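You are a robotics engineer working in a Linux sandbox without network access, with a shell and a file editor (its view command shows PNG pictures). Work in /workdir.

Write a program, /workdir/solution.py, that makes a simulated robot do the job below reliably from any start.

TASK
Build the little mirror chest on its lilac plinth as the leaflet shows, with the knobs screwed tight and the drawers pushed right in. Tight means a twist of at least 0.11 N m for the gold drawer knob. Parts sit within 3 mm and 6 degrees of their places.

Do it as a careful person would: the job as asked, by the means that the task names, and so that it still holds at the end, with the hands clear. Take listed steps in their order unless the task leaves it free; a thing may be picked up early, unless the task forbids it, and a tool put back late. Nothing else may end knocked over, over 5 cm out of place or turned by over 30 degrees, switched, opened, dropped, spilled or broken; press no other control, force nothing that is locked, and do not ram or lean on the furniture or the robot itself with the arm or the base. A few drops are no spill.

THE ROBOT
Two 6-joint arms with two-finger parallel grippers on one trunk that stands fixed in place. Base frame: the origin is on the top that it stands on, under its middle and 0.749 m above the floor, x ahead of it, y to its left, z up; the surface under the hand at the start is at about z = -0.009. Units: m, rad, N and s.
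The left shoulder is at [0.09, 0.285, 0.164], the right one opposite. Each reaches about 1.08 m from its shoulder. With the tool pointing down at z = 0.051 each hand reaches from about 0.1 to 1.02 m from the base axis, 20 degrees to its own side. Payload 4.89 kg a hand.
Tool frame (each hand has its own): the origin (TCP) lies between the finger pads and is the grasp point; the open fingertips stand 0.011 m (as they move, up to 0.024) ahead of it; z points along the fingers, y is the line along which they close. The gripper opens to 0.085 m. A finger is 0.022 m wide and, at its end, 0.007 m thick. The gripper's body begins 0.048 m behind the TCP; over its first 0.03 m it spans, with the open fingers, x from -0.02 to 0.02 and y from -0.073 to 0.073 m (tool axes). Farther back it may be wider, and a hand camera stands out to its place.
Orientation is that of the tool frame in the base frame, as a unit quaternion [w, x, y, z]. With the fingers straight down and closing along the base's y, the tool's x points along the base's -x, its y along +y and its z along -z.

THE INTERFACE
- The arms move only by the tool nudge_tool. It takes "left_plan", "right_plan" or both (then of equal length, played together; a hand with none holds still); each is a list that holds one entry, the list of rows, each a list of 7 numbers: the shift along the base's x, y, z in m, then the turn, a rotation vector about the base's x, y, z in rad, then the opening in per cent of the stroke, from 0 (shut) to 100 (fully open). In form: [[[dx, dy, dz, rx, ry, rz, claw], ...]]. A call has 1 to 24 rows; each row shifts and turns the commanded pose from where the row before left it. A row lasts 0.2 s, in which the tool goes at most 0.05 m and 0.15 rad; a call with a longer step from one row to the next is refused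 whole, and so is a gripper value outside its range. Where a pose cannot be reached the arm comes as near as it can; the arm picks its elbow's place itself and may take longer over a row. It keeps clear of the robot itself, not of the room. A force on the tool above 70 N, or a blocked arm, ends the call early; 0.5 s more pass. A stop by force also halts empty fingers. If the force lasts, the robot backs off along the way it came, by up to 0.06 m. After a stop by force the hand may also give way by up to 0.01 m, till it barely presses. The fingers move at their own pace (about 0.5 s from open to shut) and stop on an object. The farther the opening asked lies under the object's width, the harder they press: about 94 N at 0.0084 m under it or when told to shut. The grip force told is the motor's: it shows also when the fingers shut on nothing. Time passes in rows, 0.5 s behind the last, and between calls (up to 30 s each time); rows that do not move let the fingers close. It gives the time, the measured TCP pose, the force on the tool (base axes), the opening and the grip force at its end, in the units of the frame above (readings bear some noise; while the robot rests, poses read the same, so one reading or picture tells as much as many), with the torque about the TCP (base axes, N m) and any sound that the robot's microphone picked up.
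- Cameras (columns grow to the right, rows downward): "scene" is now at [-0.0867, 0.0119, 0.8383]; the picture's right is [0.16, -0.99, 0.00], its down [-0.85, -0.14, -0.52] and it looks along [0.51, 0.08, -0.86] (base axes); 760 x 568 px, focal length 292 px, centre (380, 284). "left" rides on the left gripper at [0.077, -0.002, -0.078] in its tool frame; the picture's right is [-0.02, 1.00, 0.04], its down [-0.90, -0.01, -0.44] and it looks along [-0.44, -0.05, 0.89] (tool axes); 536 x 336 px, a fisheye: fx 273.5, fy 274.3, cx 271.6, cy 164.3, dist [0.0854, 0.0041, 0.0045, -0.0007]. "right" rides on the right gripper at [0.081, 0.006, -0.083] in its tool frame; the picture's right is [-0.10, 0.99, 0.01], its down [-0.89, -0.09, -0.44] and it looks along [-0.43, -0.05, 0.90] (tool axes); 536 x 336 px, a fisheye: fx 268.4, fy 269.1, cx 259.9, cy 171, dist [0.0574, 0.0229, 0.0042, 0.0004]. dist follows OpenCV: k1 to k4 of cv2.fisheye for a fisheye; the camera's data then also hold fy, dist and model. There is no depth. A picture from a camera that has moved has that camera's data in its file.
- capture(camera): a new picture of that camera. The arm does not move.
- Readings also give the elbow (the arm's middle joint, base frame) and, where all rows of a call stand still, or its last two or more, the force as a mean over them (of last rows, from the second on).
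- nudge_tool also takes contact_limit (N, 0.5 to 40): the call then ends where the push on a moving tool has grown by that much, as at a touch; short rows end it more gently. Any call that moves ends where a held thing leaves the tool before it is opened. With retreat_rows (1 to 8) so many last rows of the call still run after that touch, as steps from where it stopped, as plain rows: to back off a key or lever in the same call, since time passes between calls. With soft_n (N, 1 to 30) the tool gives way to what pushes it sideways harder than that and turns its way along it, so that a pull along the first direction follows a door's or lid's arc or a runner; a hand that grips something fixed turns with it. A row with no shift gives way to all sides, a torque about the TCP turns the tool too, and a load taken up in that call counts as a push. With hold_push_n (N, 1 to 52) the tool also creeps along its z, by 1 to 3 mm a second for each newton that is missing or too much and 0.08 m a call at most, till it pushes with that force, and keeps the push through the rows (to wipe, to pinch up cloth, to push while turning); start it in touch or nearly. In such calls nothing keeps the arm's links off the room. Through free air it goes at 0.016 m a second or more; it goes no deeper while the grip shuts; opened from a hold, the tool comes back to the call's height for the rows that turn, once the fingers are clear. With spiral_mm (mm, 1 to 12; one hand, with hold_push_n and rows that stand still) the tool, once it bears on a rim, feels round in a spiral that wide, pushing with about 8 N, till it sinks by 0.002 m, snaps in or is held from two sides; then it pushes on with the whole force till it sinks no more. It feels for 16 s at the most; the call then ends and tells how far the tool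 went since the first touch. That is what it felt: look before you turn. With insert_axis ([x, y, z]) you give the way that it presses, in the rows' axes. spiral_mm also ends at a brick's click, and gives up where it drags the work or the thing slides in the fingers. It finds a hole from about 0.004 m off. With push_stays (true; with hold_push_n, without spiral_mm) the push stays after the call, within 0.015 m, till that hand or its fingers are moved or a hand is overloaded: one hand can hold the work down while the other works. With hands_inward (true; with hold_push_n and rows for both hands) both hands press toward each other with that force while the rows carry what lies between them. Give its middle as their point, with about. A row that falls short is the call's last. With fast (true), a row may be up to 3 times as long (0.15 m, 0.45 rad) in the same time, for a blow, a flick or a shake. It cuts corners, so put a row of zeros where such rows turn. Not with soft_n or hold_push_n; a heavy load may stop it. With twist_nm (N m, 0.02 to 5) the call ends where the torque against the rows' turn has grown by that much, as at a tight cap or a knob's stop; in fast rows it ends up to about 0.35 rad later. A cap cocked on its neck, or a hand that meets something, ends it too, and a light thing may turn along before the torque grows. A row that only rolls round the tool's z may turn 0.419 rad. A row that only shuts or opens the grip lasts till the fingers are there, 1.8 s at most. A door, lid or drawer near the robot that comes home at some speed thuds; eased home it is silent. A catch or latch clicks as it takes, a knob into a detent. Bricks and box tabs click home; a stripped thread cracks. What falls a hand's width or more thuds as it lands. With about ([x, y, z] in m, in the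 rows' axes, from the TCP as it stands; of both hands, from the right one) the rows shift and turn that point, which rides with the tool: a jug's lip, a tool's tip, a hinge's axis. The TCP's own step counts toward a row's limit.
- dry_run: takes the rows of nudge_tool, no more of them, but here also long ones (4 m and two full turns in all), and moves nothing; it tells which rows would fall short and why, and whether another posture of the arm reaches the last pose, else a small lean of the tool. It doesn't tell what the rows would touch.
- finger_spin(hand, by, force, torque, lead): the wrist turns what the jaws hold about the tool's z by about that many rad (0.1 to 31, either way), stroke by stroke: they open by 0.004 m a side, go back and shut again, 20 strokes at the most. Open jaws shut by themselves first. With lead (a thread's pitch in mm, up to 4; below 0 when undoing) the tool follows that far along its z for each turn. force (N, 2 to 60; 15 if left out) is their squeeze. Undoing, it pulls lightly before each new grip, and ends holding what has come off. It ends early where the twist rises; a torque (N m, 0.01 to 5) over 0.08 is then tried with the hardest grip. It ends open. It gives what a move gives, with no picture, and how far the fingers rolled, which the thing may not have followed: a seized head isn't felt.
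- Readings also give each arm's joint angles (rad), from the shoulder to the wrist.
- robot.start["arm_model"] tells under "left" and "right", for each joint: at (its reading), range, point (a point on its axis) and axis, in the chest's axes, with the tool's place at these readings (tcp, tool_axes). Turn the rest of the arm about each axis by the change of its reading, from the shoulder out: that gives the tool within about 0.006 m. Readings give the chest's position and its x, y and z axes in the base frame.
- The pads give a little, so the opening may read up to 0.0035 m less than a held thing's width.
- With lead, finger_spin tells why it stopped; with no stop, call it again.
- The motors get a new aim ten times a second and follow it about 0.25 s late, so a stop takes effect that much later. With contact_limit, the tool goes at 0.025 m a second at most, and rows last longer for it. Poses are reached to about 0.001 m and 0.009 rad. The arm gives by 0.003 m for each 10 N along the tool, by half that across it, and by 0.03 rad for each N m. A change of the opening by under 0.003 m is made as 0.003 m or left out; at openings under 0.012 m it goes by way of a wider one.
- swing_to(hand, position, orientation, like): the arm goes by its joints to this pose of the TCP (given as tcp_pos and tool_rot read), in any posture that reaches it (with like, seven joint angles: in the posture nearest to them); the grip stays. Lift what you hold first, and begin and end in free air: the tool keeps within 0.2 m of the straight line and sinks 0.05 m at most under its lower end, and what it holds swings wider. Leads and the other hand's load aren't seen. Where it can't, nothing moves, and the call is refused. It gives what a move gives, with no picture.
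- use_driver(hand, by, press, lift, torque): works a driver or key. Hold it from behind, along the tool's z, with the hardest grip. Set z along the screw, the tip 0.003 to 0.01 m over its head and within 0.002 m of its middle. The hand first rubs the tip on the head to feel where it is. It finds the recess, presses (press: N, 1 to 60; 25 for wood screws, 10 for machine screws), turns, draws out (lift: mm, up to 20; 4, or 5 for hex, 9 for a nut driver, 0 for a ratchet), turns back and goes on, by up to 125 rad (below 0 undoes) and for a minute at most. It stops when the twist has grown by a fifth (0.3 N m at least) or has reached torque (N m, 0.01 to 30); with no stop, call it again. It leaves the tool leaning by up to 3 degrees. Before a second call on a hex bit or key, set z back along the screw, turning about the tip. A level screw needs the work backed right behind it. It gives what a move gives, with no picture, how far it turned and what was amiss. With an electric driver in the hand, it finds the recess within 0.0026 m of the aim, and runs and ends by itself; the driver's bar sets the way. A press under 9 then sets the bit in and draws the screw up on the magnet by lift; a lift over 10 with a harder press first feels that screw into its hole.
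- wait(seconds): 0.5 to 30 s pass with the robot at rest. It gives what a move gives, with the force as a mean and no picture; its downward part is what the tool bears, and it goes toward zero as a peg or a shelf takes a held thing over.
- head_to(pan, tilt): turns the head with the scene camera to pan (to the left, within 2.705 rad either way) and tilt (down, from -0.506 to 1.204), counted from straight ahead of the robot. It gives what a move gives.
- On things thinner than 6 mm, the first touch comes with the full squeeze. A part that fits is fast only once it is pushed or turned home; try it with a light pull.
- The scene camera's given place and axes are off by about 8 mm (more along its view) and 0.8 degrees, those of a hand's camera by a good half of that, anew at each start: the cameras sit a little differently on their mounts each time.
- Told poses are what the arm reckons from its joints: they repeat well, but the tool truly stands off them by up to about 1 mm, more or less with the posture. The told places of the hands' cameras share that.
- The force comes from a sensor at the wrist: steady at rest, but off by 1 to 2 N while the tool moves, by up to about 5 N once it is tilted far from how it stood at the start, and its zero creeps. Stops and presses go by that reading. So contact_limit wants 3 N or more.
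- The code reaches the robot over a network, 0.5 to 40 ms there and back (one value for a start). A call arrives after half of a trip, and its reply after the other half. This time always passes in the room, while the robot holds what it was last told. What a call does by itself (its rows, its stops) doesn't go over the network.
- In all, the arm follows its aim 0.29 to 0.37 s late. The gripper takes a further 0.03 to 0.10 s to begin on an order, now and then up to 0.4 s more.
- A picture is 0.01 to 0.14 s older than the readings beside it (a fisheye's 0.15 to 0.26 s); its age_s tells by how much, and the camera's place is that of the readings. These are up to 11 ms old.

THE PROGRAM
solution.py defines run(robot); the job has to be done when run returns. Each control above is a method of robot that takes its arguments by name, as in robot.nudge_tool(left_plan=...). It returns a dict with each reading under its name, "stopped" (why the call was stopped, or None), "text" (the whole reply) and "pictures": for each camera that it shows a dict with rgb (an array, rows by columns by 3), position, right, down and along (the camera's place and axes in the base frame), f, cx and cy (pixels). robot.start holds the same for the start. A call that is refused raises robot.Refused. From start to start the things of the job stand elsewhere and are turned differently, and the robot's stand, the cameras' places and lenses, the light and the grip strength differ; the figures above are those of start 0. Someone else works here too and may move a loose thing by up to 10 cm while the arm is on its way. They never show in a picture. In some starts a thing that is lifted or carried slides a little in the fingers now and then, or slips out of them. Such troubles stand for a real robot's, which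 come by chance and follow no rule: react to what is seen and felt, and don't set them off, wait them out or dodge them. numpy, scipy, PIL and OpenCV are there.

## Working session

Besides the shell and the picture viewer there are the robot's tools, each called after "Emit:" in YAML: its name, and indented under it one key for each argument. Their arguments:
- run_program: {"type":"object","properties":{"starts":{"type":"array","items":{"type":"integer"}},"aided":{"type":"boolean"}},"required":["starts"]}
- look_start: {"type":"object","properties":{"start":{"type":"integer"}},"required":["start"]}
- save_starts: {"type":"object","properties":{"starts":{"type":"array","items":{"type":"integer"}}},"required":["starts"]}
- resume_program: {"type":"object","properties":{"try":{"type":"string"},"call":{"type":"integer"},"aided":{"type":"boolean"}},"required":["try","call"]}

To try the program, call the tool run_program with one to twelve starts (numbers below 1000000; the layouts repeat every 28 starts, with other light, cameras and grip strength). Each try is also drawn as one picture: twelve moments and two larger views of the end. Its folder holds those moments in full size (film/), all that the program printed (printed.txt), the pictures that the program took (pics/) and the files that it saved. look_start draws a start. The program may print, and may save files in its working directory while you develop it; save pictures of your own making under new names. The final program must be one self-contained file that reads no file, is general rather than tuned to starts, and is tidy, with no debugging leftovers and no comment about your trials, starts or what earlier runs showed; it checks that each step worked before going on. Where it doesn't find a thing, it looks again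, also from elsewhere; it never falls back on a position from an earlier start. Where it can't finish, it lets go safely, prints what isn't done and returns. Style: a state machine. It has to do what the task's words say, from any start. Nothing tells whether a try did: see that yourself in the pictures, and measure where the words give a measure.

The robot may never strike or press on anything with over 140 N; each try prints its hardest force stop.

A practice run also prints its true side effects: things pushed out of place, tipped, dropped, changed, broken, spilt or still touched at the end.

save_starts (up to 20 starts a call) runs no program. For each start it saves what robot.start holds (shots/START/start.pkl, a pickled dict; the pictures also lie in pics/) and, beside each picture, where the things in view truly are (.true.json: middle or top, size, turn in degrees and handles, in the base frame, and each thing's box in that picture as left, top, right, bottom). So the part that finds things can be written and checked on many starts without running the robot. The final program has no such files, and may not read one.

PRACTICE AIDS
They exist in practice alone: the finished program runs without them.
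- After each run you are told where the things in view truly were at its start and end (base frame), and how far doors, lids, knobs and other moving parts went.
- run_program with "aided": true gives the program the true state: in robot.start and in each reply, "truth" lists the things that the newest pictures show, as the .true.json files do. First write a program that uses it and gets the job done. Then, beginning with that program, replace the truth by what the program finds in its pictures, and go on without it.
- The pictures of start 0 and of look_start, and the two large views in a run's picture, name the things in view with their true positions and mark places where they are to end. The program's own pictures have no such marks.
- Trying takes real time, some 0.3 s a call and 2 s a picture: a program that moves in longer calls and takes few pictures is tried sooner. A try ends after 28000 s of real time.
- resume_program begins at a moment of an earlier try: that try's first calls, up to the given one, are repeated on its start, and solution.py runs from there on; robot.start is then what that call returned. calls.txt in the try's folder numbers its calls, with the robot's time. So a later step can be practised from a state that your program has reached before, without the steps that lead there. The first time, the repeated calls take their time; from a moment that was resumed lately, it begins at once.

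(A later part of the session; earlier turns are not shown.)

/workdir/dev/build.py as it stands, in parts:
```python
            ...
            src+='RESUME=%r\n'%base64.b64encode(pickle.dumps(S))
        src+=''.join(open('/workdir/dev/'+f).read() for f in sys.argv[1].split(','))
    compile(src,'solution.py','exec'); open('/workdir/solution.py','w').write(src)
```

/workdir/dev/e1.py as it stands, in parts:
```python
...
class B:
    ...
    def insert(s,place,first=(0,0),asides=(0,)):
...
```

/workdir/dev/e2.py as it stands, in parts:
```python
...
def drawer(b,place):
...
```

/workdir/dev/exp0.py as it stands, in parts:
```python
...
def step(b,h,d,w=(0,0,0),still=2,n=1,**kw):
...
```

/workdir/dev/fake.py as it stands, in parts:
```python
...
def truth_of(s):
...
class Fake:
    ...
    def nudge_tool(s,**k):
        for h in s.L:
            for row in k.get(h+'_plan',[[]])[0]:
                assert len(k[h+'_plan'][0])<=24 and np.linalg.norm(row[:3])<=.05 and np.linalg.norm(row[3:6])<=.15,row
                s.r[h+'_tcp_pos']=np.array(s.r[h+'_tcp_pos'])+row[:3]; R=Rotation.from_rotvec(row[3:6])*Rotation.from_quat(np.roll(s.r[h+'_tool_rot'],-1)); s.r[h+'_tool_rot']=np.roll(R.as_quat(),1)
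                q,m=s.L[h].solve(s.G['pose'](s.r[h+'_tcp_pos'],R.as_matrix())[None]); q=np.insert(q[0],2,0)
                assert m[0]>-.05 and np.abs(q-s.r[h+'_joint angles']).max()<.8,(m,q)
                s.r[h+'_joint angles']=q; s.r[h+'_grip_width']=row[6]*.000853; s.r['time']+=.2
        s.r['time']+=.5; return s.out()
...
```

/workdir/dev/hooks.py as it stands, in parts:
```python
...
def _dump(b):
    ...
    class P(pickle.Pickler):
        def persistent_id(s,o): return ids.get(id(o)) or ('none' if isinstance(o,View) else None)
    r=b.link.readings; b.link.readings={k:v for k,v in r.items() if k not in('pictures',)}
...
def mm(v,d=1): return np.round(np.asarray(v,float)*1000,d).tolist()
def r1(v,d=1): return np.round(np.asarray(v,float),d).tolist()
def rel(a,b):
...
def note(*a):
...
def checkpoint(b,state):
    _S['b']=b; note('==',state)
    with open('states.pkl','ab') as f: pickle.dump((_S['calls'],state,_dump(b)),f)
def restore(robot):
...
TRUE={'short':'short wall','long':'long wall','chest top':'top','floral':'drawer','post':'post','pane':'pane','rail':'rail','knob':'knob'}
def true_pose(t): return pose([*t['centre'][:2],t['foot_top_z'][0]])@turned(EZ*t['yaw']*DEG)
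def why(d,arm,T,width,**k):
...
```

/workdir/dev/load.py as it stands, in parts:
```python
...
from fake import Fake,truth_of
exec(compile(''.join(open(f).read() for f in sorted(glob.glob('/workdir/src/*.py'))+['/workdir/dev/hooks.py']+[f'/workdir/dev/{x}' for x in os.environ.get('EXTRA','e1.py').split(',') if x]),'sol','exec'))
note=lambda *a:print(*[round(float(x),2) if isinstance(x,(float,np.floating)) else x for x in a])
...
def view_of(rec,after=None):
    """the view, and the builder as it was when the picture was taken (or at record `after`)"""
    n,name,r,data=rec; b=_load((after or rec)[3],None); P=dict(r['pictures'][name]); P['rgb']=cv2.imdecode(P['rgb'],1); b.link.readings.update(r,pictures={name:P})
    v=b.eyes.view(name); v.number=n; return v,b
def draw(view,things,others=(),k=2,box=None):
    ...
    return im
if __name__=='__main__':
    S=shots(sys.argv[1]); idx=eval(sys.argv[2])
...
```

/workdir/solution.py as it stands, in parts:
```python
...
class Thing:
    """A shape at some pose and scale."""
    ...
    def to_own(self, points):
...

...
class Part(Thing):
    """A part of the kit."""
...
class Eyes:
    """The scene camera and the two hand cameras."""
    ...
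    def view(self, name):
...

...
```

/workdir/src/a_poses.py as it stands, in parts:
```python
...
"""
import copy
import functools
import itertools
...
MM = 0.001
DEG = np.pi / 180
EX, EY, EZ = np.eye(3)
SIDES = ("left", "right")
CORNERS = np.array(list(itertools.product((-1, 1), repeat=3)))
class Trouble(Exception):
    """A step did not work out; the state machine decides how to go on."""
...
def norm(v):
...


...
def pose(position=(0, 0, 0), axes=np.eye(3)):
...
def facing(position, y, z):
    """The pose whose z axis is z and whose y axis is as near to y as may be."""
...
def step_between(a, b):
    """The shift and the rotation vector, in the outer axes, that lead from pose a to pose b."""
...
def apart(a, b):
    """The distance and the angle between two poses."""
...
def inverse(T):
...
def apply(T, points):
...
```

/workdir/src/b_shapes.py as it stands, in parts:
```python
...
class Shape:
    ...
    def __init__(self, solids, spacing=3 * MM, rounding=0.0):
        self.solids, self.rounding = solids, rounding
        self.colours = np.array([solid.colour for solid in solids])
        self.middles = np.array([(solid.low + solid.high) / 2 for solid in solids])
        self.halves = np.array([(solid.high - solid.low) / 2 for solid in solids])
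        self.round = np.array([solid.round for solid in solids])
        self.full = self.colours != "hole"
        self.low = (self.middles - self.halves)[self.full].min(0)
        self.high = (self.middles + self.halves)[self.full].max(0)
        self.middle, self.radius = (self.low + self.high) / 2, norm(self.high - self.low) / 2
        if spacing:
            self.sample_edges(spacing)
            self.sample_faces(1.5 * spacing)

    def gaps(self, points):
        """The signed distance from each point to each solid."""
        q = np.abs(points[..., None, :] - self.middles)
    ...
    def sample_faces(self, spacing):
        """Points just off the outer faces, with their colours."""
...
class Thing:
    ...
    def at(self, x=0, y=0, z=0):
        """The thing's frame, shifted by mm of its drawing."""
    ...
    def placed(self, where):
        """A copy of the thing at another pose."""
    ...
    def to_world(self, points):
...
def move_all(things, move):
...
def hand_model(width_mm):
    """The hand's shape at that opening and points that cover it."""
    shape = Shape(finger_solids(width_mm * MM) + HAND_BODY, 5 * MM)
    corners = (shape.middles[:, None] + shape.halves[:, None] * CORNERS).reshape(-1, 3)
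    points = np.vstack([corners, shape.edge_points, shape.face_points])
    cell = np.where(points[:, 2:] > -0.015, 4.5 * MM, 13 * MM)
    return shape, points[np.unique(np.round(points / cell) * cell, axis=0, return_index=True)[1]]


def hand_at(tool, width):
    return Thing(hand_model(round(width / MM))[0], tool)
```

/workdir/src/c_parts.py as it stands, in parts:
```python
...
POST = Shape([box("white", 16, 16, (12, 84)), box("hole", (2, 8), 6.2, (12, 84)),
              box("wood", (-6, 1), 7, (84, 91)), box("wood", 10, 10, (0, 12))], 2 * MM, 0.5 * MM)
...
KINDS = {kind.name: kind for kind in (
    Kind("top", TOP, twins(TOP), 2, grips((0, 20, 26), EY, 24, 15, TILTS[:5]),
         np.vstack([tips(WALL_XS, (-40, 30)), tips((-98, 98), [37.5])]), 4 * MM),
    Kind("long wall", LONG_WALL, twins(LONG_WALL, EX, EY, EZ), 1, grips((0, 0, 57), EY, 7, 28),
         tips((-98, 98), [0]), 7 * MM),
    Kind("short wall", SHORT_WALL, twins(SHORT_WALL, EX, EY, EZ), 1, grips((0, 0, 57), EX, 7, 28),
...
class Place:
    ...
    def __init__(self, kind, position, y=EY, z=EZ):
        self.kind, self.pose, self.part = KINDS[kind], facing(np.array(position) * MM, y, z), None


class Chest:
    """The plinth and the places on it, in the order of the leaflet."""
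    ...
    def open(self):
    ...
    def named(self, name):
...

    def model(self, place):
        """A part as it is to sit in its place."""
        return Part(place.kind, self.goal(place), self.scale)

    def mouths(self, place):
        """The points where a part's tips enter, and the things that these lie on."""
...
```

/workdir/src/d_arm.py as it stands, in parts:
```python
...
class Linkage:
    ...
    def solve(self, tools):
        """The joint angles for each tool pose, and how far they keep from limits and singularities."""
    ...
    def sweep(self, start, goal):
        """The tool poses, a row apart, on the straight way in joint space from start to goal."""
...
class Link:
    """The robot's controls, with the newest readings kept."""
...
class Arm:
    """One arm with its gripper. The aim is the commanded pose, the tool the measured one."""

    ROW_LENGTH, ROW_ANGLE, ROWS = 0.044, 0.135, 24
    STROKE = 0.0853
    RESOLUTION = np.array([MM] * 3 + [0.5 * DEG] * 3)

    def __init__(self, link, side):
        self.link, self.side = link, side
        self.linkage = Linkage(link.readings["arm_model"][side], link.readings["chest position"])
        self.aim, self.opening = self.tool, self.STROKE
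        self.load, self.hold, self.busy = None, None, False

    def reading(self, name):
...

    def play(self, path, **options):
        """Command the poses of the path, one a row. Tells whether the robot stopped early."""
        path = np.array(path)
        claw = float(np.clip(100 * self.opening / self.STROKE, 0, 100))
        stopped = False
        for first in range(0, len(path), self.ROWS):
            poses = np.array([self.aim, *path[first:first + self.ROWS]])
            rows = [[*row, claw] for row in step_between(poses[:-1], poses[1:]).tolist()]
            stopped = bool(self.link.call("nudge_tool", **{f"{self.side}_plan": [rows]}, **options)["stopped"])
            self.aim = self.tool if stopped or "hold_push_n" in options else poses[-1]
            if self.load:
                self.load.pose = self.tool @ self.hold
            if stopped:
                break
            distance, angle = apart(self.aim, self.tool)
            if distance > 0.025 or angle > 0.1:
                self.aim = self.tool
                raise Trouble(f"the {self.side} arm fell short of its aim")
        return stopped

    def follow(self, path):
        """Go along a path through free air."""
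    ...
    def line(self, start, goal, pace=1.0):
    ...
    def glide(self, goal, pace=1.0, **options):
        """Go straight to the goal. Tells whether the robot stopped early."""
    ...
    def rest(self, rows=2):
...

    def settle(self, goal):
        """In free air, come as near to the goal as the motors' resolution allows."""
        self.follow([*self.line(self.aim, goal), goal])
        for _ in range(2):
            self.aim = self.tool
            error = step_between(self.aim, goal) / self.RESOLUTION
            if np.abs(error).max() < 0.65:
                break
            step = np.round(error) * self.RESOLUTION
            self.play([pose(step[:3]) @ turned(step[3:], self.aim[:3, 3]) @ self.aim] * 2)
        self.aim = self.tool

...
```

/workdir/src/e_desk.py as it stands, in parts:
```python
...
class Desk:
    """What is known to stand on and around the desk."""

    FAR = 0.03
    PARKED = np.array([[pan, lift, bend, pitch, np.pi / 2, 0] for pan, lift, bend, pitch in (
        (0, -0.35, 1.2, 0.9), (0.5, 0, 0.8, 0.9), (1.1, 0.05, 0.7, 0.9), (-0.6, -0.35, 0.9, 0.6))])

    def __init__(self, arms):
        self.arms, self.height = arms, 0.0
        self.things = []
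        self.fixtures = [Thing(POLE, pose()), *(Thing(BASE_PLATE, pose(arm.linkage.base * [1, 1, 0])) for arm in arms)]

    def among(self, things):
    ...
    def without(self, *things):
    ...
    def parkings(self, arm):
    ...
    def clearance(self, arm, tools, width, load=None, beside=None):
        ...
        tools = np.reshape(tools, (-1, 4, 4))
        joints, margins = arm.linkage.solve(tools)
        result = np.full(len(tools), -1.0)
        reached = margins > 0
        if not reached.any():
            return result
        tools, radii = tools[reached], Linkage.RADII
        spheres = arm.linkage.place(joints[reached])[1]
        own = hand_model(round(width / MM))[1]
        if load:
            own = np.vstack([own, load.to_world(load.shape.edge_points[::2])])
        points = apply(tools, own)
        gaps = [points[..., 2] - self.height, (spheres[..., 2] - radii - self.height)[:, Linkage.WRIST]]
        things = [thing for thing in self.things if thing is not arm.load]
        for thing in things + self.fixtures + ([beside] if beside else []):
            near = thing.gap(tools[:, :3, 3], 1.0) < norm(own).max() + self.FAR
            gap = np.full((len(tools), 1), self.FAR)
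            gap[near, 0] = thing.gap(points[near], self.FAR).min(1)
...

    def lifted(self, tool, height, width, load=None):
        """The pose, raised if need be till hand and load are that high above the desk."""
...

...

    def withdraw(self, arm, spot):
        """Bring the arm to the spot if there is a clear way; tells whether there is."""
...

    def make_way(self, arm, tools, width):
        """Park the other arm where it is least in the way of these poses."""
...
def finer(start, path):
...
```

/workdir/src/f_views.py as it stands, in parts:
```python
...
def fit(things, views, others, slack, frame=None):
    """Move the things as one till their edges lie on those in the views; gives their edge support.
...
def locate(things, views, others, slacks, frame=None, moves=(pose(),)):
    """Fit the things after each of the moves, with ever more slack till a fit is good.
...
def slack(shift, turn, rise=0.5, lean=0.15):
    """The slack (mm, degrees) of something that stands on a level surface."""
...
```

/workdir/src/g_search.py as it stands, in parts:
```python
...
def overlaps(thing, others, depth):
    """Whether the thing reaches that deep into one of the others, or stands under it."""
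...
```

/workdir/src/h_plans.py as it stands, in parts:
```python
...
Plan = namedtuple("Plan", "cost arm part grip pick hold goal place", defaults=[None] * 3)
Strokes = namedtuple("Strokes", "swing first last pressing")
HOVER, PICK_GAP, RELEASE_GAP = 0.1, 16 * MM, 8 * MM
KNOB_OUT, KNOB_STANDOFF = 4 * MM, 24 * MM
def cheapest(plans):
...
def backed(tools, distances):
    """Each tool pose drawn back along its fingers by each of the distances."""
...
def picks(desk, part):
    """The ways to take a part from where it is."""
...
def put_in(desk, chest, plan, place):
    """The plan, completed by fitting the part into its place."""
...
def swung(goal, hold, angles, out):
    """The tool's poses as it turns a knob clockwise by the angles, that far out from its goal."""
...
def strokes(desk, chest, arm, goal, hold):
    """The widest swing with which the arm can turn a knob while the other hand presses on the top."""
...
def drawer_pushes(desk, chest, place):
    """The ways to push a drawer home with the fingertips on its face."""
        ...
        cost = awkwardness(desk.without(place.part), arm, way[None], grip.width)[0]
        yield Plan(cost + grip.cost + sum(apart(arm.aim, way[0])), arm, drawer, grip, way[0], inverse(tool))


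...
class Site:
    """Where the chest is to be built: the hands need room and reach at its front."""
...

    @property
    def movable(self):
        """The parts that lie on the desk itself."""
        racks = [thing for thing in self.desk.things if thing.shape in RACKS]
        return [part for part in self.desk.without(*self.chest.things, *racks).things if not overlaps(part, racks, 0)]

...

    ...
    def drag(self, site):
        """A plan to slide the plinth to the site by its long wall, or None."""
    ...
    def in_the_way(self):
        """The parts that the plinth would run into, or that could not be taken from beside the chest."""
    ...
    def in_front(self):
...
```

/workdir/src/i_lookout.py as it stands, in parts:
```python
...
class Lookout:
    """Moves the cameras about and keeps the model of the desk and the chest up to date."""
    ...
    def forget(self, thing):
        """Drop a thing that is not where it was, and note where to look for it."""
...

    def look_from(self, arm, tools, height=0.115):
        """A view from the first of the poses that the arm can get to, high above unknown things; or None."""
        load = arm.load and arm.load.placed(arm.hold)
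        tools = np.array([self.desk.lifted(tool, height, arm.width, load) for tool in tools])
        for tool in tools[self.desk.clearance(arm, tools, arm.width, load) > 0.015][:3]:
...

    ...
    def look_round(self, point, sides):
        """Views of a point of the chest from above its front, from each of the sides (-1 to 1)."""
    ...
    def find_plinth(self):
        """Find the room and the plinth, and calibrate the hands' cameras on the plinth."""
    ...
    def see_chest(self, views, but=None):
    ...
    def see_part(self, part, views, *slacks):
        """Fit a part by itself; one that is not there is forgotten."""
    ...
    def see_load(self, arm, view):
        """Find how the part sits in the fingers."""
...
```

```bash
cd /workdir && python3 - <<'EOF'
import re
p='src/e_desk.py'; s=open(p).read()
a=s.index('    def lifted(self'); b=s.index('    def withdraw(self')
s=s[:a]+'''    def headroom(self, tools, width, load=None):
        """How high the hand and its load are above the desk, for one tool pose or several."""
        return apply(tools, hand_points(width, load))[..., 2].min(-1) - self.height

    def lifted(self, tool, height, width, load=None):
        """The pose, raised if need be till hand and load are that high above the desk."""
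        return pose(EZ * max(0.0, height - self.headroom(tool, width, load))) @ tool

    def route(self, arm, goal, beside):
        """A clear way for the arm: straight up, across in joint space, and straight down; or None."""
        width, load = max(arm.width, arm.opening), arm.load and arm.load.placed(arm.hold)
        clearance = functools.partial(self.clearance, arm, width=width, load=load, beside=beside)
        stops = np.array([arm.aim, goal] + [self.lifted(end, self.ABOVE_ALL + extra, width, load)
                                            for extra in (0.012, 0.06, 0.135) for end in (arm.aim, goal)])
        joints, chance = arm.linkage.solve(stops)[0], np.random.default_rng(0)
        detours = chance.dirichlet([0.5] * 3, 60) @ [*joints[4:6], self.PARKED[0]] + chance.normal(0, 0.25, (60, 6))
        stops = np.vstack([stops, arm.linkage.place(detours)[0]])
        joints, room, index = arm.linkage.solve(stops)[0], clearance(stops), np.arange(len(stops))
        room[0] = max(room[0], 0)
        costs = norm((joints[:, None] - joints) * [2, 2, 2, 1, 1, 1]) + 0.05
        low = self.headroom(stops, width, load) < self.ABOVE_ALL
        upright = (index < 8) & (index % 2 == index[:, None])
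        costs[low[:, None] & ~upright] = np.inf
        costs[room < np.where(index < 8, 0, 0.02)] = np.inf
        costs = np.maximum(costs, costs.T)

        @functools.lru_cache(maxsize=None)
        def leg(a, b):
            straight = upright[a, b] or upright[b, a]
            path = (arm.line if straight else arm.linkage.sweep)(stops[a], stops[b])
            high = straight or self.headroom(path, width, load).min() >= self.ABOVE_ALL
            clear = high and clearance(finer(stops[a], path)).min() >= min(room[a], room[b], 0.016) - 0.004
            return path if clear else None

        while True:
            before, way = csgraph.dijkstra(costs, indices=0, return_predecessors=True)[1], [1]
            while way[0] > 0:
                way.insert(0, before[way[0]])
            if way[0] < 0:
                return None
            blocked = next((pair for pair in zip(way, way[1:]) if leg(*pair) is None), None)
            if not blocked:
                return np.vstack([leg(*pair) for pair in zip(way, way[1:])])
            costs[blocked] = np.inf

    def reach(self, arm, goal):
        """Bring the arm to the goal, with the other one giving way if need be; tells whether it can."""
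        other = self.other(arm)
        for spot in [other.aim, *([] if other.busy else self.parkings(other))]:
            path = self.route(arm, goal, hand_at(spot, other.width))
            if path is not None and (spot is other.aim or self.withdraw(other, spot)):
                arm.follow(path)
                return True
        return False

    def travel(self, arm, goal):
        if not self.reach(arm, goal):
            note("no way", why(self, arm, goal, max(arm.width, arm.opening), load=arm.load and arm.load.placed(arm.hold)))  #!
            raise Trouble(f"the {arm.side} arm has no clear way")

'''+s[b:]
s=s.replace('''    FAR = 0.03
''','''    FAR, ABOVE_ALL = 0.03, 0.106
''')
s=s.replace('''        own = hand_model(round(width / MM))[1]
        if load:
            own = np.vstack([own, load.to_world(load.shape.edge_points[::2])])
''','''        own = hand_points(width, load)
''')
open(p,'w').write(s)

p='src/b_shapes.py'; s=open(p).read()
s=s.replace('''def hand_at(tool, width):''','''def hand_points(width, load=None):
    """Points that cover the hand and its load (a thing posed in the tool frame)."""
    points = hand_model(round(width / MM))[1]
    return np.vstack([points, load.to_world(load.shape.cover)]) if load else points


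def hand_at(tool, width):''')
s=s.replace('''            self.sample_faces(1.5 * spacing)
''','''            self.sample_faces(1.5 * spacing)
            self.corners = (self.middles[:, None] + self.halves[:, None] * CORNERS)[~self.round].reshape(-1, 3)
            self.cover = np.vstack([self.corners, self.edge_points[::3]])
''')
s=s.replace('''    corners = (shape.middles[:, None] + shape.halves[:, None] * CORNERS).reshape(-1, 3)
    points = np.vstack([corners, shape.edge_points, shape.face_points])''','''    points = np.vstack([shape.corners, shape.edge_points, shape.face_points])''')
open(p,'w').write(s)

p='src/d_arm.py'; s=open(p).read()
s=s.replace('''        self.load, self.hold, self.busy = None, None, False
''','''        self.load, self.hold, self.span, self.busy = None, None, 0.0, False
''')
s=s.replace('''    """One arm with its gripper. The aim is the commanded pose, the tool the measured one."""''','''    """One arm with its gripper. The aim is the commanded pose, the tool the measured one.

    The load is the part in the fingers, the hold its pose in the tool frame and the span its width.
    """''')
s=s.replace('''            if self.load:
                self.load.pose = self.tool @ self.hold
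''','''            if self.load:
                self.load.pose = self.tool @ self.hold
            if self.lost_load:
                raise Trouble(f"the {self.load.kind.name} slipped out of the fingers")
''')
s=s.replace('''    def play(self, path''','''    @property
    def lost_load(self):
        return bool(self.load) and self.width < self.span - 2.5 * MM

    def play(self, path''')
a=s.index('    def settle(self')
s=s[:a]+'''    def nudge(self, step):
        """Shift and turn the tool by six numbers."""
        self.play([pose(step[:3]) @ turned(step[3:], self.aim[:3, 3]) @ self.aim] * 2)

    def settle(self, goal):
        """In free air, come as near to the goal as the motors' resolution allows."""
        self.follow([*self.line(self.aim, goal), goal])
        for _ in range(2):
            self.aim = self.tool
            error = step_between(self.aim, goal) / self.RESOLUTION
            if np.abs(error).max() < 0.65:
                break
            self.nudge(np.round(error) * self.RESOLUTION)
        self.aim = self.tool

    def back_off(self, distance=0.07):
        """Draw the hand back along its fingers, slowly at first, as far as it is in reach."""
        path = self.aim @ pose(-np.multiply.outer(np.linspace(0, 1, 6)[1:] ** 2 * distance, EZ))
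        self.follow(path[self.linkage.solve(path)[1] > 0])
        self.aim = self.tool

    def grip(self, opening):
        self.opening = min(opening, self.STROKE)
        self.rest(1)
'''
open(p,'w').write(s)

p='src/i_lookout.py'; s=open(p).read()
s=s.replace('''    def look_from(self, arm, tools, height=0.115):''','''    def look_from(self, arm, tools):''')
s=s.replace('''self.desk.lifted(tool, height, arm.width, load)''','''self.desk.lifted(tool, Desk.ABOVE_ALL + 0.012, arm.width, load)''')
s+='''
    def misfit(self, place, views):
        """How far a placed part stands aside from its place, and how far out of it."""
        part, model = place.part, self.chest.model(place)
        self.see_chest(views, but=part)
        self.see_part(part, views, slack(1.5, 1, 1.5, 0.7), slack(5, 3, 7, 3))
        misses = (part.to_world(part.kind.tips) - model.to_world(part.kind.tips)) @ model.pose[:3, :3]
        note("  misfit", part.kind.name, len(views), mm(norm(misses[:, :2]).max()), mm(misses[:, 2].max()), rel(model.pose, part.pose))  #!
        return norm(misses[:, :2]).max(), misses[:, 2].max()
'''
open(p,'w').write(s)
EOF
cat > src/j_skills.py <<'EOF'


# ------------------------------------------------------------------ handling the parts

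class Handling:
    """Carries out a plan: takes a part, and sets it down again."""

    def __init__(self, lookout, plan):
        self.lookout, self.desk, self.chest = lookout, lookout.desk, lookout.chest
        self.plan, self.arm, self.part, self.place = plan, plan.arm, plan.part, plan.place
        self.span = plan.grip.width * plan.part.scale

    def look(self):
        return self.lookout.eyes.look(self.arm.side)

    def hover(self):
        """Bring the open hand before the part; gives the view from there."""
        plan, arm = self.plan, self.arm
        self.desk.make_way(arm, backed([plan.pick, plan.goal @ inverse(plan.hold)], (0, HOVER)), self.span + PICK_GAP)
        arm.opening = self.span + PICK_GAP
        self.desk.travel(arm, plan.pick @ pose(-EZ * HOVER))
        return self.look()

    def pinch(self, tool):
        arm = self.arm
        arm.settle(tool @ pose(-EZ * HOVER * 0.7))
        if arm.glide(tool, 0.12, contact_limit=8):
            raise Trouble(f"the fingers met something on their way to the {self.part.kind.name}")
        arm.settle(tool)
        arm.grip(0)
        note("  grip", mm(arm.width), mm(self.span), r1(arm.force))  #!
        if not -4 * MM < arm.width - self.span < 2 * MM:
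            raise Trouble(f"the {self.part.kind.name} is not between the fingers")

    def take(self):
        """Lift the part; tells False if it has moved, so that the plan is out of date."""
        plan, arm, part = self.plan, self.arm, self.part
        part.pose = plan.pick @ plan.hold
        self.lookout.see_part(part, [self.hover()], slack(3, 3, 1, 0.7), slack(14, 14, 1, 0.7))
        distance, angle = apart(plan.pick, part.pose @ inverse(plan.hold))
        if distance > 6 * MM or angle > 10 * DEG:
            return False
        self.plan = plan._replace(pick=part.pose @ inverse(plan.hold))
        self.pinch(self.plan.pick)
        arm.load, arm.hold, arm.span = part, plan.hold, arm.width
        arm.follow(arm.line(arm.aim, pose(EZ * 0.02) @ arm.aim, 0.2))
        return True

    def let_go(self):
        self.arm.load = None
        self.arm.grip(self.span + RELEASE_GAP)
        self.arm.back_off()

    def set_down(self, goal):
        arm = self.arm
        self.desk.travel(arm, pose(EZ * 0.04) @ goal @ inverse(arm.hold))
        arm.settle(pose(EZ * 0.02) @ goal @ inverse(arm.hold))
        arm.glide(pose(-EZ * 0.03) @ arm.aim, 0.045, contact_limit=4)
        note("  set down", rel(goal, self.part.pose))  #!
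        self.part.pose = goal
        self.let_go()
        self.lookout.see_part(self.part, [self.look()], slack(3, 3, 1, 0.7), slack(14, 14, 1, 0.7))

    def deliver(self):
        self.set_down(self.plan.goal)

    def put_back(self):
        self.set_down(self.plan.pick @ self.plan.hold)

    def break_off(self):
        """Get the hand clear after a step has failed."""
        if self.arm.lost_load:
            self.lookout.forget(self.arm.load)
            self.arm.load = None
        if not self.arm.load:
            self.arm.grip(max(self.arm.opening, self.arm.width + RELEASE_GAP))
            self.arm.back_off()


class Dragging(Handling):
    """Slides the plinth across the desk by its long wall."""

    def deliver(self):
        chest, arm, tool = self.chest, self.arm, inverse(self.plan.hold)
        self.lookout.see_chest([self.hover()])
        self.pinch(chest.plinth.pose @ tool)
        stopped = arm.play(arm.line(chest.plinth.pose, self.plan.goal, 0.3) @ tool, contact_limit=15)
        move_all(chest.things, arm.tool @ inverse(chest.plinth.pose @ tool))
        self.let_go()
        self.lookout.see_chest([self.look()])
        if stopped:
            raise Trouble("the plinth did not slide freely")


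class Pushing(Handling):
    """Pushes a drawer home. Once it is there, the whole chest slides on a little."""

    def tool_at(self, out):
        return self.chest.goal(self.place) @ pose(EZ * out) @ inverse(self.plan.hold)

    def deliver(self):
        arm, out = self.arm, self.chest.standing_out(self.place)
        self.desk.make_way(arm, [self.tool_at(0), self.tool_at(0.05)], self.span)
        arm.opening = self.plan.grip.width
        self.desk.travel(arm, self.tool_at(out + 0.025))
        self.lookout.see_chest([self.look()], but=self.place.part)
        arm.settle(self.tool_at(out + 6 * MM))
        arm.glide(self.tool_at(-2.5 * MM), 0.06, contact_limit=12)
        arm.glide(self.tool_at(8 * MM))
        self.place.part.pose = self.chest.goal(self.place)
        arm.back_off()


class Fitting(Handling):
    """Fits a part into its place, and tries again a little to the side if it does not go in."""

    OFFSETS = np.array([(0, 0), (0, 0.8), (0, -0.8), (0.9, 0), (-0.9, 0), (1.7, 0.4), (-1.7, -0.4)]) * MM

    def __init__(self, lookout, plan):
        super().__init__(lookout, plan)
        self.depth = self.part.kind.depth * self.part.scale
        self.lead, self.views = 4 * MM + self.depth / 10, []

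    @property
    def goal(self):
        return self.chest.goal(self.place)

    @property
    def left(self):
        """How far the part still has to go."""
        return (inverse(self.goal) @ self.part.pose)[2, 3]

    def tool_at(self, out, up=0.0):
        return self.goal @ pose((0, up, out)) @ inverse(self.arm.hold)

    def measure(self):
        """See how the part sits in the fingers, and where the chest stands."""
        self.views.append(self.look())
        self.lookout.see_load(self.arm, self.views[-1])
        self.lookout.see_chest(self.views)

    def size_up(self, tools):
        """Measure from each of the poses, and see how the parts sit that are to take this one."""
        self.views = []
        for tool in tools[:-1]:
            if self.desk.reach(self.arm, tool):
                self.measure()
        self.desk.travel(self.arm, tools[-1])
        self.measure()
        for host in self.chest.mouths(self.place)[1]:
            if host is not self.chest.plinth:
                start = host.pose  #!
                fit([host], self.views, self.desk.things, slack(0.7, 0.7, 0.3))
                note("  host", rel(start, host.pose))  #!

    def line_up(self, offset):
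        """Bring the part's tips before the mouths of its seat, as near as the motors' resolution allows."""
        arm, part, axes = self.arm, self.part, self.goal[:3, :3]
        targets = self.chest.mouths(self.place)[0] + axes @ [*offset, self.lead]
        for _ in range(4):
            points, exact = part.to_world(part.kind.tips), step_between(part.pose, self.goal)[3:]
            turns = (np.round(exact / Arm.RESOLUTION[3:]) + list(itertools.product((-1, 0, 1), repeat=3))) * Arm.RESOLUTION[3:]
            misses = targets - apply(turned(turns, arm.tool[:3, 3]), points)
            shifts = np.round(misses.mean(1) / Arm.RESOLUTION[:3]) * Arm.RESOLUTION[:3]
            errors = np.abs((misses - shifts[:, None]) @ axes * [1, 1, 0.25]).max((1, 2))
            k = np.argmin(errors + 0.008 * norm(turns - exact))
            if np.abs((targets - points) @ axes * [1, 1, 0.25]).max() < max(0.3 * MM, errors[k] + 0.1 * MM):
                break
            arm.nudge(np.r_[shifts[k], turns[k]])
        note("  lined up", _, mm(offset), mm((part.to_world(part.kind.tips) - targets)[[0, -1]] @ axes))  #!

    def push(self, out, limit):
        """Move the part straight on till it is that far out of its place, or bears on something."""
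        self.arm.rest()
        self.arm.glide(pose(self.goal[:3, 2] * (out - self.left)) @ self.arm.aim, 0.045, contact_limit=limit)
        note("  pushed", rel(self.goal, self.part.pose), r1(self.arm.force))  #!

    def draw_out(self):
        self.arm.settle(pose(self.goal[:3, 2] * max(0.0, self.depth + self.lead - self.left)) @ self.arm.aim)

    def deliver(self):
        self.approach()
        for offset in self.OFFSETS:
            if self.attempt(offset):
                return self.finish()
            self.draw_out()
            self.views = []
        raise Trouble(f"the {self.part.kind.name} does not go into its place")

    def finish(self):
        self.place.part = self.part
        self.let_go()

    def break_off(self):
        super().break_off()
        if self.arm.load and apart(self.goal @ pose(EZ * self.left), self.part.pose)[0] < 0.01:
            self.draw_out()


class Seating(Fitting):
    """Lowers a part into its slots or onto its pegs."""

    @property
    def entered(self):
        return self.left < max(0.4 * self.depth, self.depth - 8 * MM)

    def approach(self):
        asides = (0.09, -0.09, 0) if self.part.kind.name == "top" else (0,)
        self.size_up([self.tool_at(self.depth + 0.05) @ pose(EY * aside) for aside in asides])
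        self.arm.settle(self.tool_at(self.depth + 0.03))
        if self.arm.glide(self.tool_at(self.depth + self.lead + MM), 0.12, contact_limit=5):
            raise Trouble(f"the {self.part.kind.name} met something above its place")

    def attempt(self, offset):
        self.measure()
        self.line_up(offset)
        self.push(-2 * MM, 5)
        firm = not any(host.shape is POST for host in self.chest.mouths(self.place)[1])
        if firm and not self.entered:
            self.arm.play([self.arm.aim] * 3, hold_push_n=15, spiral_mm=3)
            note("  spiral", rel(self.goal, self.part.pose), r1(self.arm.force))  #!
            self.push(-2 * MM, 5)
        if self.entered and self.left > 1.5 * MM:
            self.push(-2 * MM, 8)
        return self.entered

    def finish(self):
        super().finish()
        self.part.pose = self.goal


class Sliding(Fitting):
    """Slides a drawer into its bay, as far as the fingers can follow."""

    FLOAT = 2 * MM

    def approach(self):
        self.size_up([self.tool_at(self.depth + 0.02, 0.04)])
        self.arm.settle(self.tool_at(self.depth + 0.015, self.FLOAT))

    def attempt(self, offset):
        """The chest is light: a drawer that misses pushes it along, which only a look can tell."""
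        self.measure()
        self.line_up(1.5 * offset[::-1] + (0, self.FLOAT))
        self.push(self.depth - 12 * MM, 4)
        self.lookout.see_chest([self.look()])
        if self.left > self.depth - 6 * MM:
            return False
        self.push(self.part.kind.short, 5)
        return self.left < self.depth - 0.03

    def finish(self):
        left = self.left
        super().finish()
        self.part.pose = self.goal @ pose(EZ * left)


class Screwing(Fitting):
    """Screws a knob onto its drawer while the other hand holds the chest down.

    The hand is too bulky to lie along the stud, so it slants and swings round it, stroke by stroke.
    """

    TIGHT, MOST_TWIST, MOST_TURN = 0.16, 0.6, 40

    def __init__(self, lookout, plan):
        super().__init__(lookout, plan)
        self.helper, self.strokes, self.stud = self.desk.other(self.arm), None, None

    def swing(self, start, end, out):
        """The tool's way between two points of the stroke (0 to 1), with the knob that far out."""
        shares = np.linspace(start, end, 2 + int(abs(end - start) * self.strokes.swing / 0.12))
        return swung(self.stud, self.arm.hold, self.strokes.first + shares * self.strokes.swing, out)

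    def tool_in_stroke(self, where, out):
        return self.swing(where, where, out)[0]

    def wrench(self):
        """The force and the torque on the tool, in the stud's frame."""
        arm = self.arm
        torque = arm.reading("moment") + np.cross(arm.tool[:3, 3] - self.stud[:3, 3], arm.force)
        return (np.array([arm.force, torque]) @ self.stud[:3, :3]).ravel()

    def feel(self, axis, steps, force):
        """Creep against an axis of the stud till that force is felt; tells whether it was."""
        self.arm.rest()
        idle = self.wrench()
        for _ in range(steps):
            self.arm.play([pose(-self.stud[:3, axis] * MM) @ self.arm.aim] * 3)
            note("   feel", axis, rel(self.stud, self.arm.tool @ self.arm.hold)[:3], r1(self.wrench() - idle)[:3])  #!
            if (self.wrench() - idle)[axis] > force:
                return True
        return False

    def plan_strokes(self):
        self.stud = self.goal
        self.strokes = strokes(self.desk.without(self.part), self.chest, self.arm, self.goal, self.arm.hold)
        note("  strokes", r1(np.array(self.strokes[:3]) / DEG))  #!
        if self.strokes.swing < 15 * DEG:
            raise Trouble("there is no room to turn the knob")

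    def approach(self):
        helper = self.helper
        self.size_up([self.tool_at(0.045)])
        self.plan_strokes()
        helper.opening = 0.0
        self.desk.travel(helper, pose(EZ * 0.03) @ self.strokes.pressing)
        helper.settle(pose(EZ * 4 * MM) @ self.strokes.pressing)
        idle, helper.busy = helper.force, True
        helper.play([helper.aim] * 10, hold_push_n=28, push_stays=True)
        note("  pressing", r1(helper.force - idle), rel(self.strokes.pressing, helper.tool))  #!
        if (helper.force - idle)[2] < 15:
            raise Trouble("the chest could not be held down")
        self.size_up([self.tool_in_stroke(0.5, KNOB_STANDOFF)])
        self.arm.follow(self.swing(0.5, 1, KNOB_STANDOFF))

    def attempt(self, offset):
        """Start the thread. If it has caught, the drawer follows a pull and then bears the knob."""
        arm, mouth = self.arm, self.chest.mouths(self.place)[0][0]
        self.stud = self.goal @ pose(np.r_[apply(inverse(self.goal), mouth)[:2] + 1.3 * offset, 0])
        arm.follow(self.swing(1, 0, 0.016))
        arm.settle(self.tool_in_stroke(0, self.depth + 2 * MM))
        self.feel(2, 9, 5)
        out = (inverse(self.stud) @ arm.aim @ arm.hold)[2, 3]
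        arm.follow(self.swing(0, 1, out))
        arm.glide(self.tool_in_stroke(1, self.depth + 5 * MM), 0.1)
        caught = self.feel(1, 3, 3)
        arm.glide(self.tool_in_stroke(1, self.depth + 5 * MM))
        return caught

    def stroke(self):
        """Take a new grip and turn the knob on; gives the twist that it bore."""
        arm = self.arm
        arm.follow(self.swing(self.turned, 0, KNOB_OUT))
        arm.settle(arm.aim)
        arm.grip(arm.span - 3.5 * MM)
        stopped = arm.play([*self.swing(0, 1, KNOB_OUT)[1:], *self.swing(1, 1, KNOB_OUT)], twist_nm=self.MOST_TWIST)
        loaded = self.wrench()
        arm.grip(arm.span + RELEASE_GAP)
        note("   stroke", stopped, r1(self.turned, 2), r1(loaded - self.wrench(), 2))  #!
        return self.MOST_TWIST if stopped else (loaded - self.wrench())[5]

    @property
    def turned(self):
        """Where in the stroke the tool stands."""
        x, y = (inverse(self.stud) @ self.arm.aim @ self.arm.hold)[:2, 0]
        return (np.arctan2(-y, x) - self.strokes.first) / self.strokes.swing

    def finish(self):
        arm = self.arm
        arm.glide(self.tool_in_stroke(1, self.depth - MM), 0.1)
        self.place.part, arm.load, self.part.pose = self.part, None, self.stud
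        arm.grip(arm.span + RELEASE_GAP)
        twists = [0.0]
        while min(twists[-2:]) < self.TIGHT and len(twists) * self.strokes.swing < self.MOST_TURN:
            twists.append(self.stroke())
        self.place.fault = None if max(twists[-4:]) > 0.11 else "is not tight"
        arm.grip(arm.span - 3.5 * MM)
        self.feel(2, 6, 3)
        self.break_off()

    def break_off(self):
        super().break_off()
        if self.helper.busy:
            self.helper.busy = False
            self.helper.back_off()
EOF
cat > src/k_builder.py <<'EOF'


# ------------------------------------------------------------------ the state machine

class State(enum.Enum):
    SURVEY = "find the room and the plinth, and calibrate the cameras"
    SEARCH = "find the parts that are not accounted for"
    CHOOSE = "plan what to do next"
    FETCH = "take the planned part"
    DELIVER = "fit it, or set it down, drag the plinth or push a drawer"
    CHECK = "see that the part sits in its place"
    INSPECT = "look the finished chest over"
    RECOVER = "get the hands clear after a step has failed"
    GIVE_UP = "let go safely"
    FINISH = "park the arms and report"


class Builder:
    """Each state has a method of its name, which does the work and tells the next state."""

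    MOST_SETBACKS, MOST_JOBS = 8, 14
    FITTINGS = {"drawer": Sliding, "knob": Screwing}

    def __init__(self, robot):
        self.link = Link(robot)
        self.desk = Desk([Arm(self.link, side) for side in SIDES])
        self.lookout = Lookout(self.link, self.desk)
        self.site, self.job = None, None
        self.searches = self.setbacks = self.jobs = self.record = 0

    @property
    def chest(self):
        return self.lookout.chest

    def run(self, state=State.SURVEY):
        while state:
            checkpoint(self, state.name)  #!
            try:
                state = getattr(self, state.name.lower())()
            except Trouble as trouble:
                print(f"{state.name}: {trouble}")
                note("TROUBLE", trouble)  #!
                self.setbacks += 1
                state = State.RECOVER if self.setbacks <= self.MOST_SETBACKS else State.GIVE_UP

    def survey(self):
        for arm in self.desk.arms:
            parking = self.desk.parkings(arm)[0]
            if not self.desk.reach(arm, parking):
                arm.follow(arm.linkage.sweep(arm.aim, parking))
        self.lookout.find_plinth()
        return State.SEARCH

    def search(self):
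        self.searches += 1
        self.lookout.search()
        if not self.chest.named("top")[0].part:
            self.site = Site(self.desk, self.chest)
        missing = [name for name, kind in KINDS.items() if self.lookout.missing(kind)]
        if missing:
            raise Trouble("not found: " + ", ".join(missing))
        return State.CHOOSE

    def choose(self):
        chest, lookout = self.chest, self.lookout
        wanted = KINDS.values() if self.searches < 2 else [place.kind for place in chest.open[:1]]
        if lookout.gaps or not self.site or any(lookout.missing(kind) for kind in wanted):
            return State.SEARCH
        self.jobs += 1
        if self.jobs > self.MOST_JOBS:
            return State.GIVE_UP
        if self.job and self.job.arm.load:
            return State.DELIVER
        if self.site.reached or chest.named("top")[0].part:
            self.site.pose = chest.plinth.pose
        self.job = self.closing() or self.clearing() or self.shifting() or self.fitting()
        if not self.job:
            return State.INSPECT
        note("plan", type(self.job).__name__, self.job.part.kind.name, self.job.arm.side, self.job.plan.cost, "tilt", self.job.plan.grip.tilt / DEG)  #!
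        return State.DELIVER if isinstance(self.job, (Pushing, Dragging)) else State.FETCH

    def closing(self):
        """The job of pushing in a drawer that stands out, if there is one."""
        for place in self.chest.named("drawer"):
            if place.part and self.chest.standing_out(place) > 1.5 * MM:
                plan = cheapest(drawer_pushes(self.desk, self.chest, place))
                return Pushing(self.lookout, plan) if plan else self.setting_aside(self.site.in_front())
        return None

    def clearing(self):
        """The job of moving a part that would be in the chest's way, if there is one."""
        return None if self.chest.places[1].part else self.setting_aside(self.site.in_the_way())

    def shifting(self):
        """The job of dragging the plinth to its site, once the long wall is in to hold it by."""
        plan = self.chest.places[0].part and not self.site.reached and self.site.drag(self.site.pose)
        return Dragging(self.lookout, plan) if plan else None

    def fitting(self):
        """The job of fitting the leaflet's next part or, failing that, of making room for it."""
        if not self.chest.open:
            return None
        kind = self.chest.open[0].kind
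        parts = [part for part in self.lookout.loose if part.kind is kind]
        takes = [take for part in parts for take in picks(self.desk, part)]
        for place in self.chest.open:
            plan = place.kind is kind and cheapest(put_in(self.desk, self.chest, take, place) for take in takes)
            if plan:
                return self.FITTINGS.get(kind.name, Seating)(self.lookout, plan)
        neighbours = [other for other in self.site.movable if any(overlaps(other, [part], -0.08) for part in parts)]
        job = self.setting_aside(self.site.in_front() + parts + neighbours)
        if not job:
            raise Trouble(f"there is no way to fit the {kind.name}")
        return job

    def setting_aside(self, parts):
        return next((Handling(self.lookout, plan) for plan in map(self.site.set_aside, parts) if plan), None)

    def fetch(self):
        return State.DELIVER if self.job.take() else State.CHOOSE

    def deliver(self):
        self.job.deliver()
        return State.CHECK if self.job.place else State.CHOOSE

    def check(self):
        place, lookout = self.job.place, self.lookout
        views = [self.job.look()]
        if place.kind.name == "top" or not lookout.is_seated(place, views):
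            views += lookout.look_round(place.part.middle, (-1, 1))
            if not lookout.is_seated(place, views):
                place.part = None
                raise Trouble(f"the {place.kind.name} does not sit in its place")
        if len(self.chest.things) > self.record:
            self.record, self.setbacks, self.jobs = len(self.chest.things), 0, 0
        return State.CHOOSE

    def inspect(self):
        chest = self.chest
        views = self.lookout.look_round(chest.plinth.at(0, -10, 90)[:3, 3], (-1, 0, 1))
        for place in chest.places:
            if not self.lookout.is_seated(place, views):
                place.fault = "does not sit in its place"
        return State.CHOOSE if self.closing() else State.FINISH

    def recover(self):
        if self.job:
            self.job.break_off()
            if self.job.arm.load and self.setbacks % 2 == 0:
                self.job.put_back()
            if not self.job.arm.load:
                self.job = None
        return State.CHOOSE if self.chest else State.SURVEY

    def give_up(self):
        with contextlib.suppress(Trouble):
            if self.job:
                self.job.break_off()
            if self.job and self.job.arm.load:
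                self.job.put_back()
        return State.FINISH

    def finish(self):
        for arm in self.desk.arms:
            with contextlib.suppress(Trouble):
                self.desk.travel(arm, self.desk.parkings(arm)[0])
        places = self.chest.places if self.chest else Chest(None).places
        faults = [f"a {place.kind.name} {place.fault if place.part else 'is not fitted'}"
                  for place in places if place.fault or not place.part]
        print("Not done: " + "; ".join(faults) + "." if faults else "The chest is built.")


def run(robot):
    Builder(robot).run()
EOF
python3 - <<'EOF'
import re
p='/workdir/src/a_poses.py'; s=open(p).read()
s=s.replace('import copy\n','import contextlib\nimport copy\nimport enum\n'); open(p,'w').write(s)
p='/workdir/src/c_parts.py'; s=open(p).read()
s=s.replace('''        self.kind, self.pose, self.part = KINDS[kind], facing(np.array(position) * MM, y, z), None''','''        self.kind, self.pose = KINDS[kind], facing(np.array(position) * MM, y, z)
        self.part, self.fault = None, None''')
s=s.replace('''    def model(self, place):''','''    def standing_out(self, place):
        return (inverse(self.goal(place)) @ place.part.pose)[2, 3]

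    def model(self, place):''')
open(p,'w').write(s)
p='/workdir/src/h_plans.py'; s=open(p).read()
s=s.replace("arm, drawer, grip, way[0], inverse(tool))","arm, drawer, grip, way[0], inverse(tool), drawer.pose, place)")
open(p,'w').write(s)
p='/workdir/src/i_lookout.py'; s=open(p).read()
a=s.index('    def misfit(')
s=s[:a]+'''    def is_seated(self, place, views):
        """Whether the views show a placed part in its seat. A drawer may still stand out of it."""
        part, model = place.part, self.chest.model(place)
        self.see_chest(views, but=part)
        start = part.pose
        seen = locate([part], views, self.desk.things, [slack(1.5, 1, 1.5, 0.7), slack(5, 3, 7, 3)])
        misses = (part.to_world(part.kind.tips) - model.to_world(part.kind.tips)) @ model.pose[:3, :3]
        note("  seated?", part.kind.name, len(views), seen, mm(norm(misses[:, :2]).max()), mm(misses[:, 2].max()), rel(model.pose, part.pose))  #!
        seated = seen > 0.3 and norm(misses[:, :2]).max() < 4 * MM and misses[:, 2].max() < 0.55 * part.kind.depth
        if part.kind.name == "knob":
            part.pose, seated = start, True
        elif seated:
            part.pose = model.pose @ pose(EZ * misses[:, 2].mean() * (part.kind.name == "drawer"))
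        return seated
'''
open(p,'w').write(s)
EOF
grep -n "turned" src/j_skills.py
```

```text
163:            misses = targets - apply(turned(turns, arm.tool[:3, 3]), points)
334:        arm.follow(self.swing(self.turned, 0, KNOB_OUT))
340:        note("   stroke", stopped, r1(self.turned, 2), r1(loaded - self.wrench(), 2))  #!
344:    def turned(self):
```

```bash
cd /workdir && python3 - <<'EOF'
p='/workdir/src/j_skills.py'; s=open(p).read()
s=s.replace('self.turned','self.progress').replace('def turned(self)','def progress(self)')
s=s.replace('''        arm.follow(self.swing(self.progress, 0, KNOB_OUT))
        arm.settle(arm.aim)
''','''        arm.arrive(self.swing(self.progress, 0, KNOB_OUT))
''')
open(p,'w').write(s)
p='/workdir/src/d_arm.py'; s=open(p).read()
s=s.replace('''    def settle(self, goal):
        """In free air, come as near to the goal as the motors' resolution allows."""
        self.follow([*self.line(self.aim, goal), goal])
''','''    def settle(self, goal):
        self.arrive(self.line(self.aim, goal))

    def arrive(self, path):
        """Follow a path through free air, and come as near to its end as the motors' resolution allows."""
        goal = path[-1]
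        self.follow([*path, goal])
''')
open(p,'w').write(s)
p='/workdir/dev/load.py'; s=open(p).read()
s=s.replace("os.environ.get('EXTRA','e1.py')","os.environ.get('EXTRA','')").replace("b.eyes.view","b.lookout.eyes.view")
open(p,'w').write(s)
p='/workdir/dev/build.py'; s=open(p).read()
s=s.replace("for f in sys.argv[1].split(','))","for f in sys.argv[1].split(',') if f!='dev')\n        if len(sys.argv)>2 and sys.argv[1]=='dev': src+='def run(robot):\\n    b,state=restore(robot); b.run(State[state])\\n'")
open(p,'w').write(s)
p='/workdir/dev/fake.py'; s=open(p).read()
a=s.index("if __name__")
s=s[:a]+'''def stubs(G,f,start):
    from types import SimpleNamespace as N
    g=N(**G); T=truth_of(start); t=[t for t in T if 'plinth' in t['name']][0]; sc=t['size'][0]/.21
    things=[g.Thing(g.PLINTH,g.true_pose(t),sc)]+[g.Part(g.KINDS[n],g.true_pose(t),sc) for t in T for k,n in g.TRUE.items() if k in t['name']]
    by={p.kind.name:p for p in things[1:]}; lw=by['long wall']; side=np.sign(lw.to_own(by['short wall'].middle)[1]); W,P=g.RACKS
    things+=[g.Thing(W,lw.at(0,side*54.7,-5)@g.turned(g.EZ*np.pi*(side<0)),sc),g.Thing(P,by['pane'].at(0,0,-5),sc)]
    def sightings(models,views,desk,*a):
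        for t in things:
            if t.shape is models[0].shape and not g.overlaps(t,[o for o in desk.things if o.shape is t.shape],0): yield [t.placed(t.pose)]
    G.update(sightings=sightings,fit=lambda *a,**k:np.ones(50),edge_support=lambda *a:np.ones(50),colour_share=lambda *a:1.,calibrate=lambda p,v:np.zeros(len(v)),likely_spots=lambda *a:[things[0].pose],best_views=lambda t,v,*a:v[:1],seen_share=lambda *a:1.)
    room=G['find_room']; e=g.Eyes(g.Link(f),[g.Arm(g.Link(f),s) for s in g.SIDES]); v=e.view('scene'); G['find_room']=lambda view,h:room(v,h)
    def floor(h):
        j=G['_S']['b'].job
        return j.span if j and j.arm.side==h and G['_S'].get('state') in('FETCH','DELIVER','RECOVER') else 0
    f.floor=floor; n=[0]
    def wrench(s): n[0]+=1; return np.r_[0,n[0]*2.,n[0]*2.,0,0,.3*(s.arm.opening<s.arm.span)]
    g.Screwing.wrench=wrench; g.Eyes.look=G['_look']
if __name__=='__main__':
    import time,traceback
    for st in sys.argv[1:]:
        d=f'/workdir/runs/fake{st}'; os.system(f'rm -rf {d}; mkdir -p {d}'); os.chdir(d); G={}; exec(compile(open('/workdir/solution.py').read(),'/workdir/solution.py','exec'),G); t0=time.time()
        f=Fake(st,G)
        try: stubs(G,f,st); G['run'](f)
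        except Exception: print(traceback.format_exc(-3))
        print('start',st,'t',round(f.r['time']),'calls',f.calls,'pics',f.pics,'cpu',round(time.time()-t0))
'''
s=s.replace("s.r[h+'_grip_width']=row[6]*.000853;","s.r[h+'_grip_width']=max(row[6]*.000853,min(s.floor(h),s.r[h+'_grip_width'])); s.r[h+'_wrist_force']=[0,0,k.get('hold_push_n',0)];")
open(p,'w').write(s)
p='/workdir/dev/hooks.py'; s=open(p).read()
s=s.replace("_S['b']=b; note('==',state)","_S.update(b=b,state=state); note('==',state)")
s=s.replace("return ids.get(id(o)) or","return ids.get(id(o)) or")
open(p,'w').write(s)
EOF
python3 dev/build.py dev && python3 dev/fake.py 3 && cut -c1-150 runs/fake3/log.txt | grep -E "plan|site|TROUBLE|no way|strokes"
```

```text
SEARCH: not found: knob
SEARCH: not found: knob
SEARCH: not found: knob
SEARCH: not found: knob
SEARCH: not found: knob
SEARCH: not found: knob
SEARCH: not found: knob
SEARCH: not found: knob
SEARCH: not found: knob
SEARCH: not found: knob
SEARCH: not found: knob
Not done: a knob is not fitted; a knob is not fitted; a knob is not fitted; a post is not fitted; a post is not fitted; a pane is not fitted; a rail is not fitted.
start 3 t 643 calls 484 pics 176 cpu 79
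   82 #83 site [63.4, 48.0, 0.0, 0.0, 0.0, -77.0] 12.61 ['drawer', 'knob']
   82 #83 TROUBLE not found: knob
  102 #113 site [63.4, 48.0, 0.0, 0.0, 0.0, -77.0] 12.61 ['drawer', 'knob']
  102 #113 TROUBLE not found: knob
  102 #113 plan Handling drawer left 2.94 tilt 0.0
  130 #130 plan Seating long wall right 3.19 tilt 0.0
  157 #152 plan Dragging long wall left 1.11 tilt 0.0
  180 #166 plan Seating short wall right 3.45 tilt 0.0
  207 #188 plan Seating short wall right 3.28 tilt 0.0
  229 #209 plan Seating short wall right 3.23 tilt 0.0
  251 #230 plan Seating short wall right 3.56 tilt 0.0
  273 #251 plan Seating top right 4.16 tilt 0.0
  303 #281 plan Sliding drawer left 4.88 tilt 55.0
  341 #308 plan Pushing drawer left 1.74 tilt 45.0
  350 #317 plan Sliding drawer right 4.51 tilt 45.0
  387 #344 plan Pushing drawer right 1.45 tilt 45.0
  395 #353 plan Sliding drawer left 5.85 tilt 25.0
  456 #410 TROUBLE not found: knob
  485 #444 TROUBLE not found: knob
  508 #475 TROUBLE not found: knob
  535 #507 TROUBLE not found: knob
  559 #538 TROUBLE not found: knob
  579 #568 TROUBLE not found: knob
  598 #598 TROUBLE not found: knob
  618 #628 TROUBLE not found: knob
  638 #658 TROUBLE not found: knob
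```

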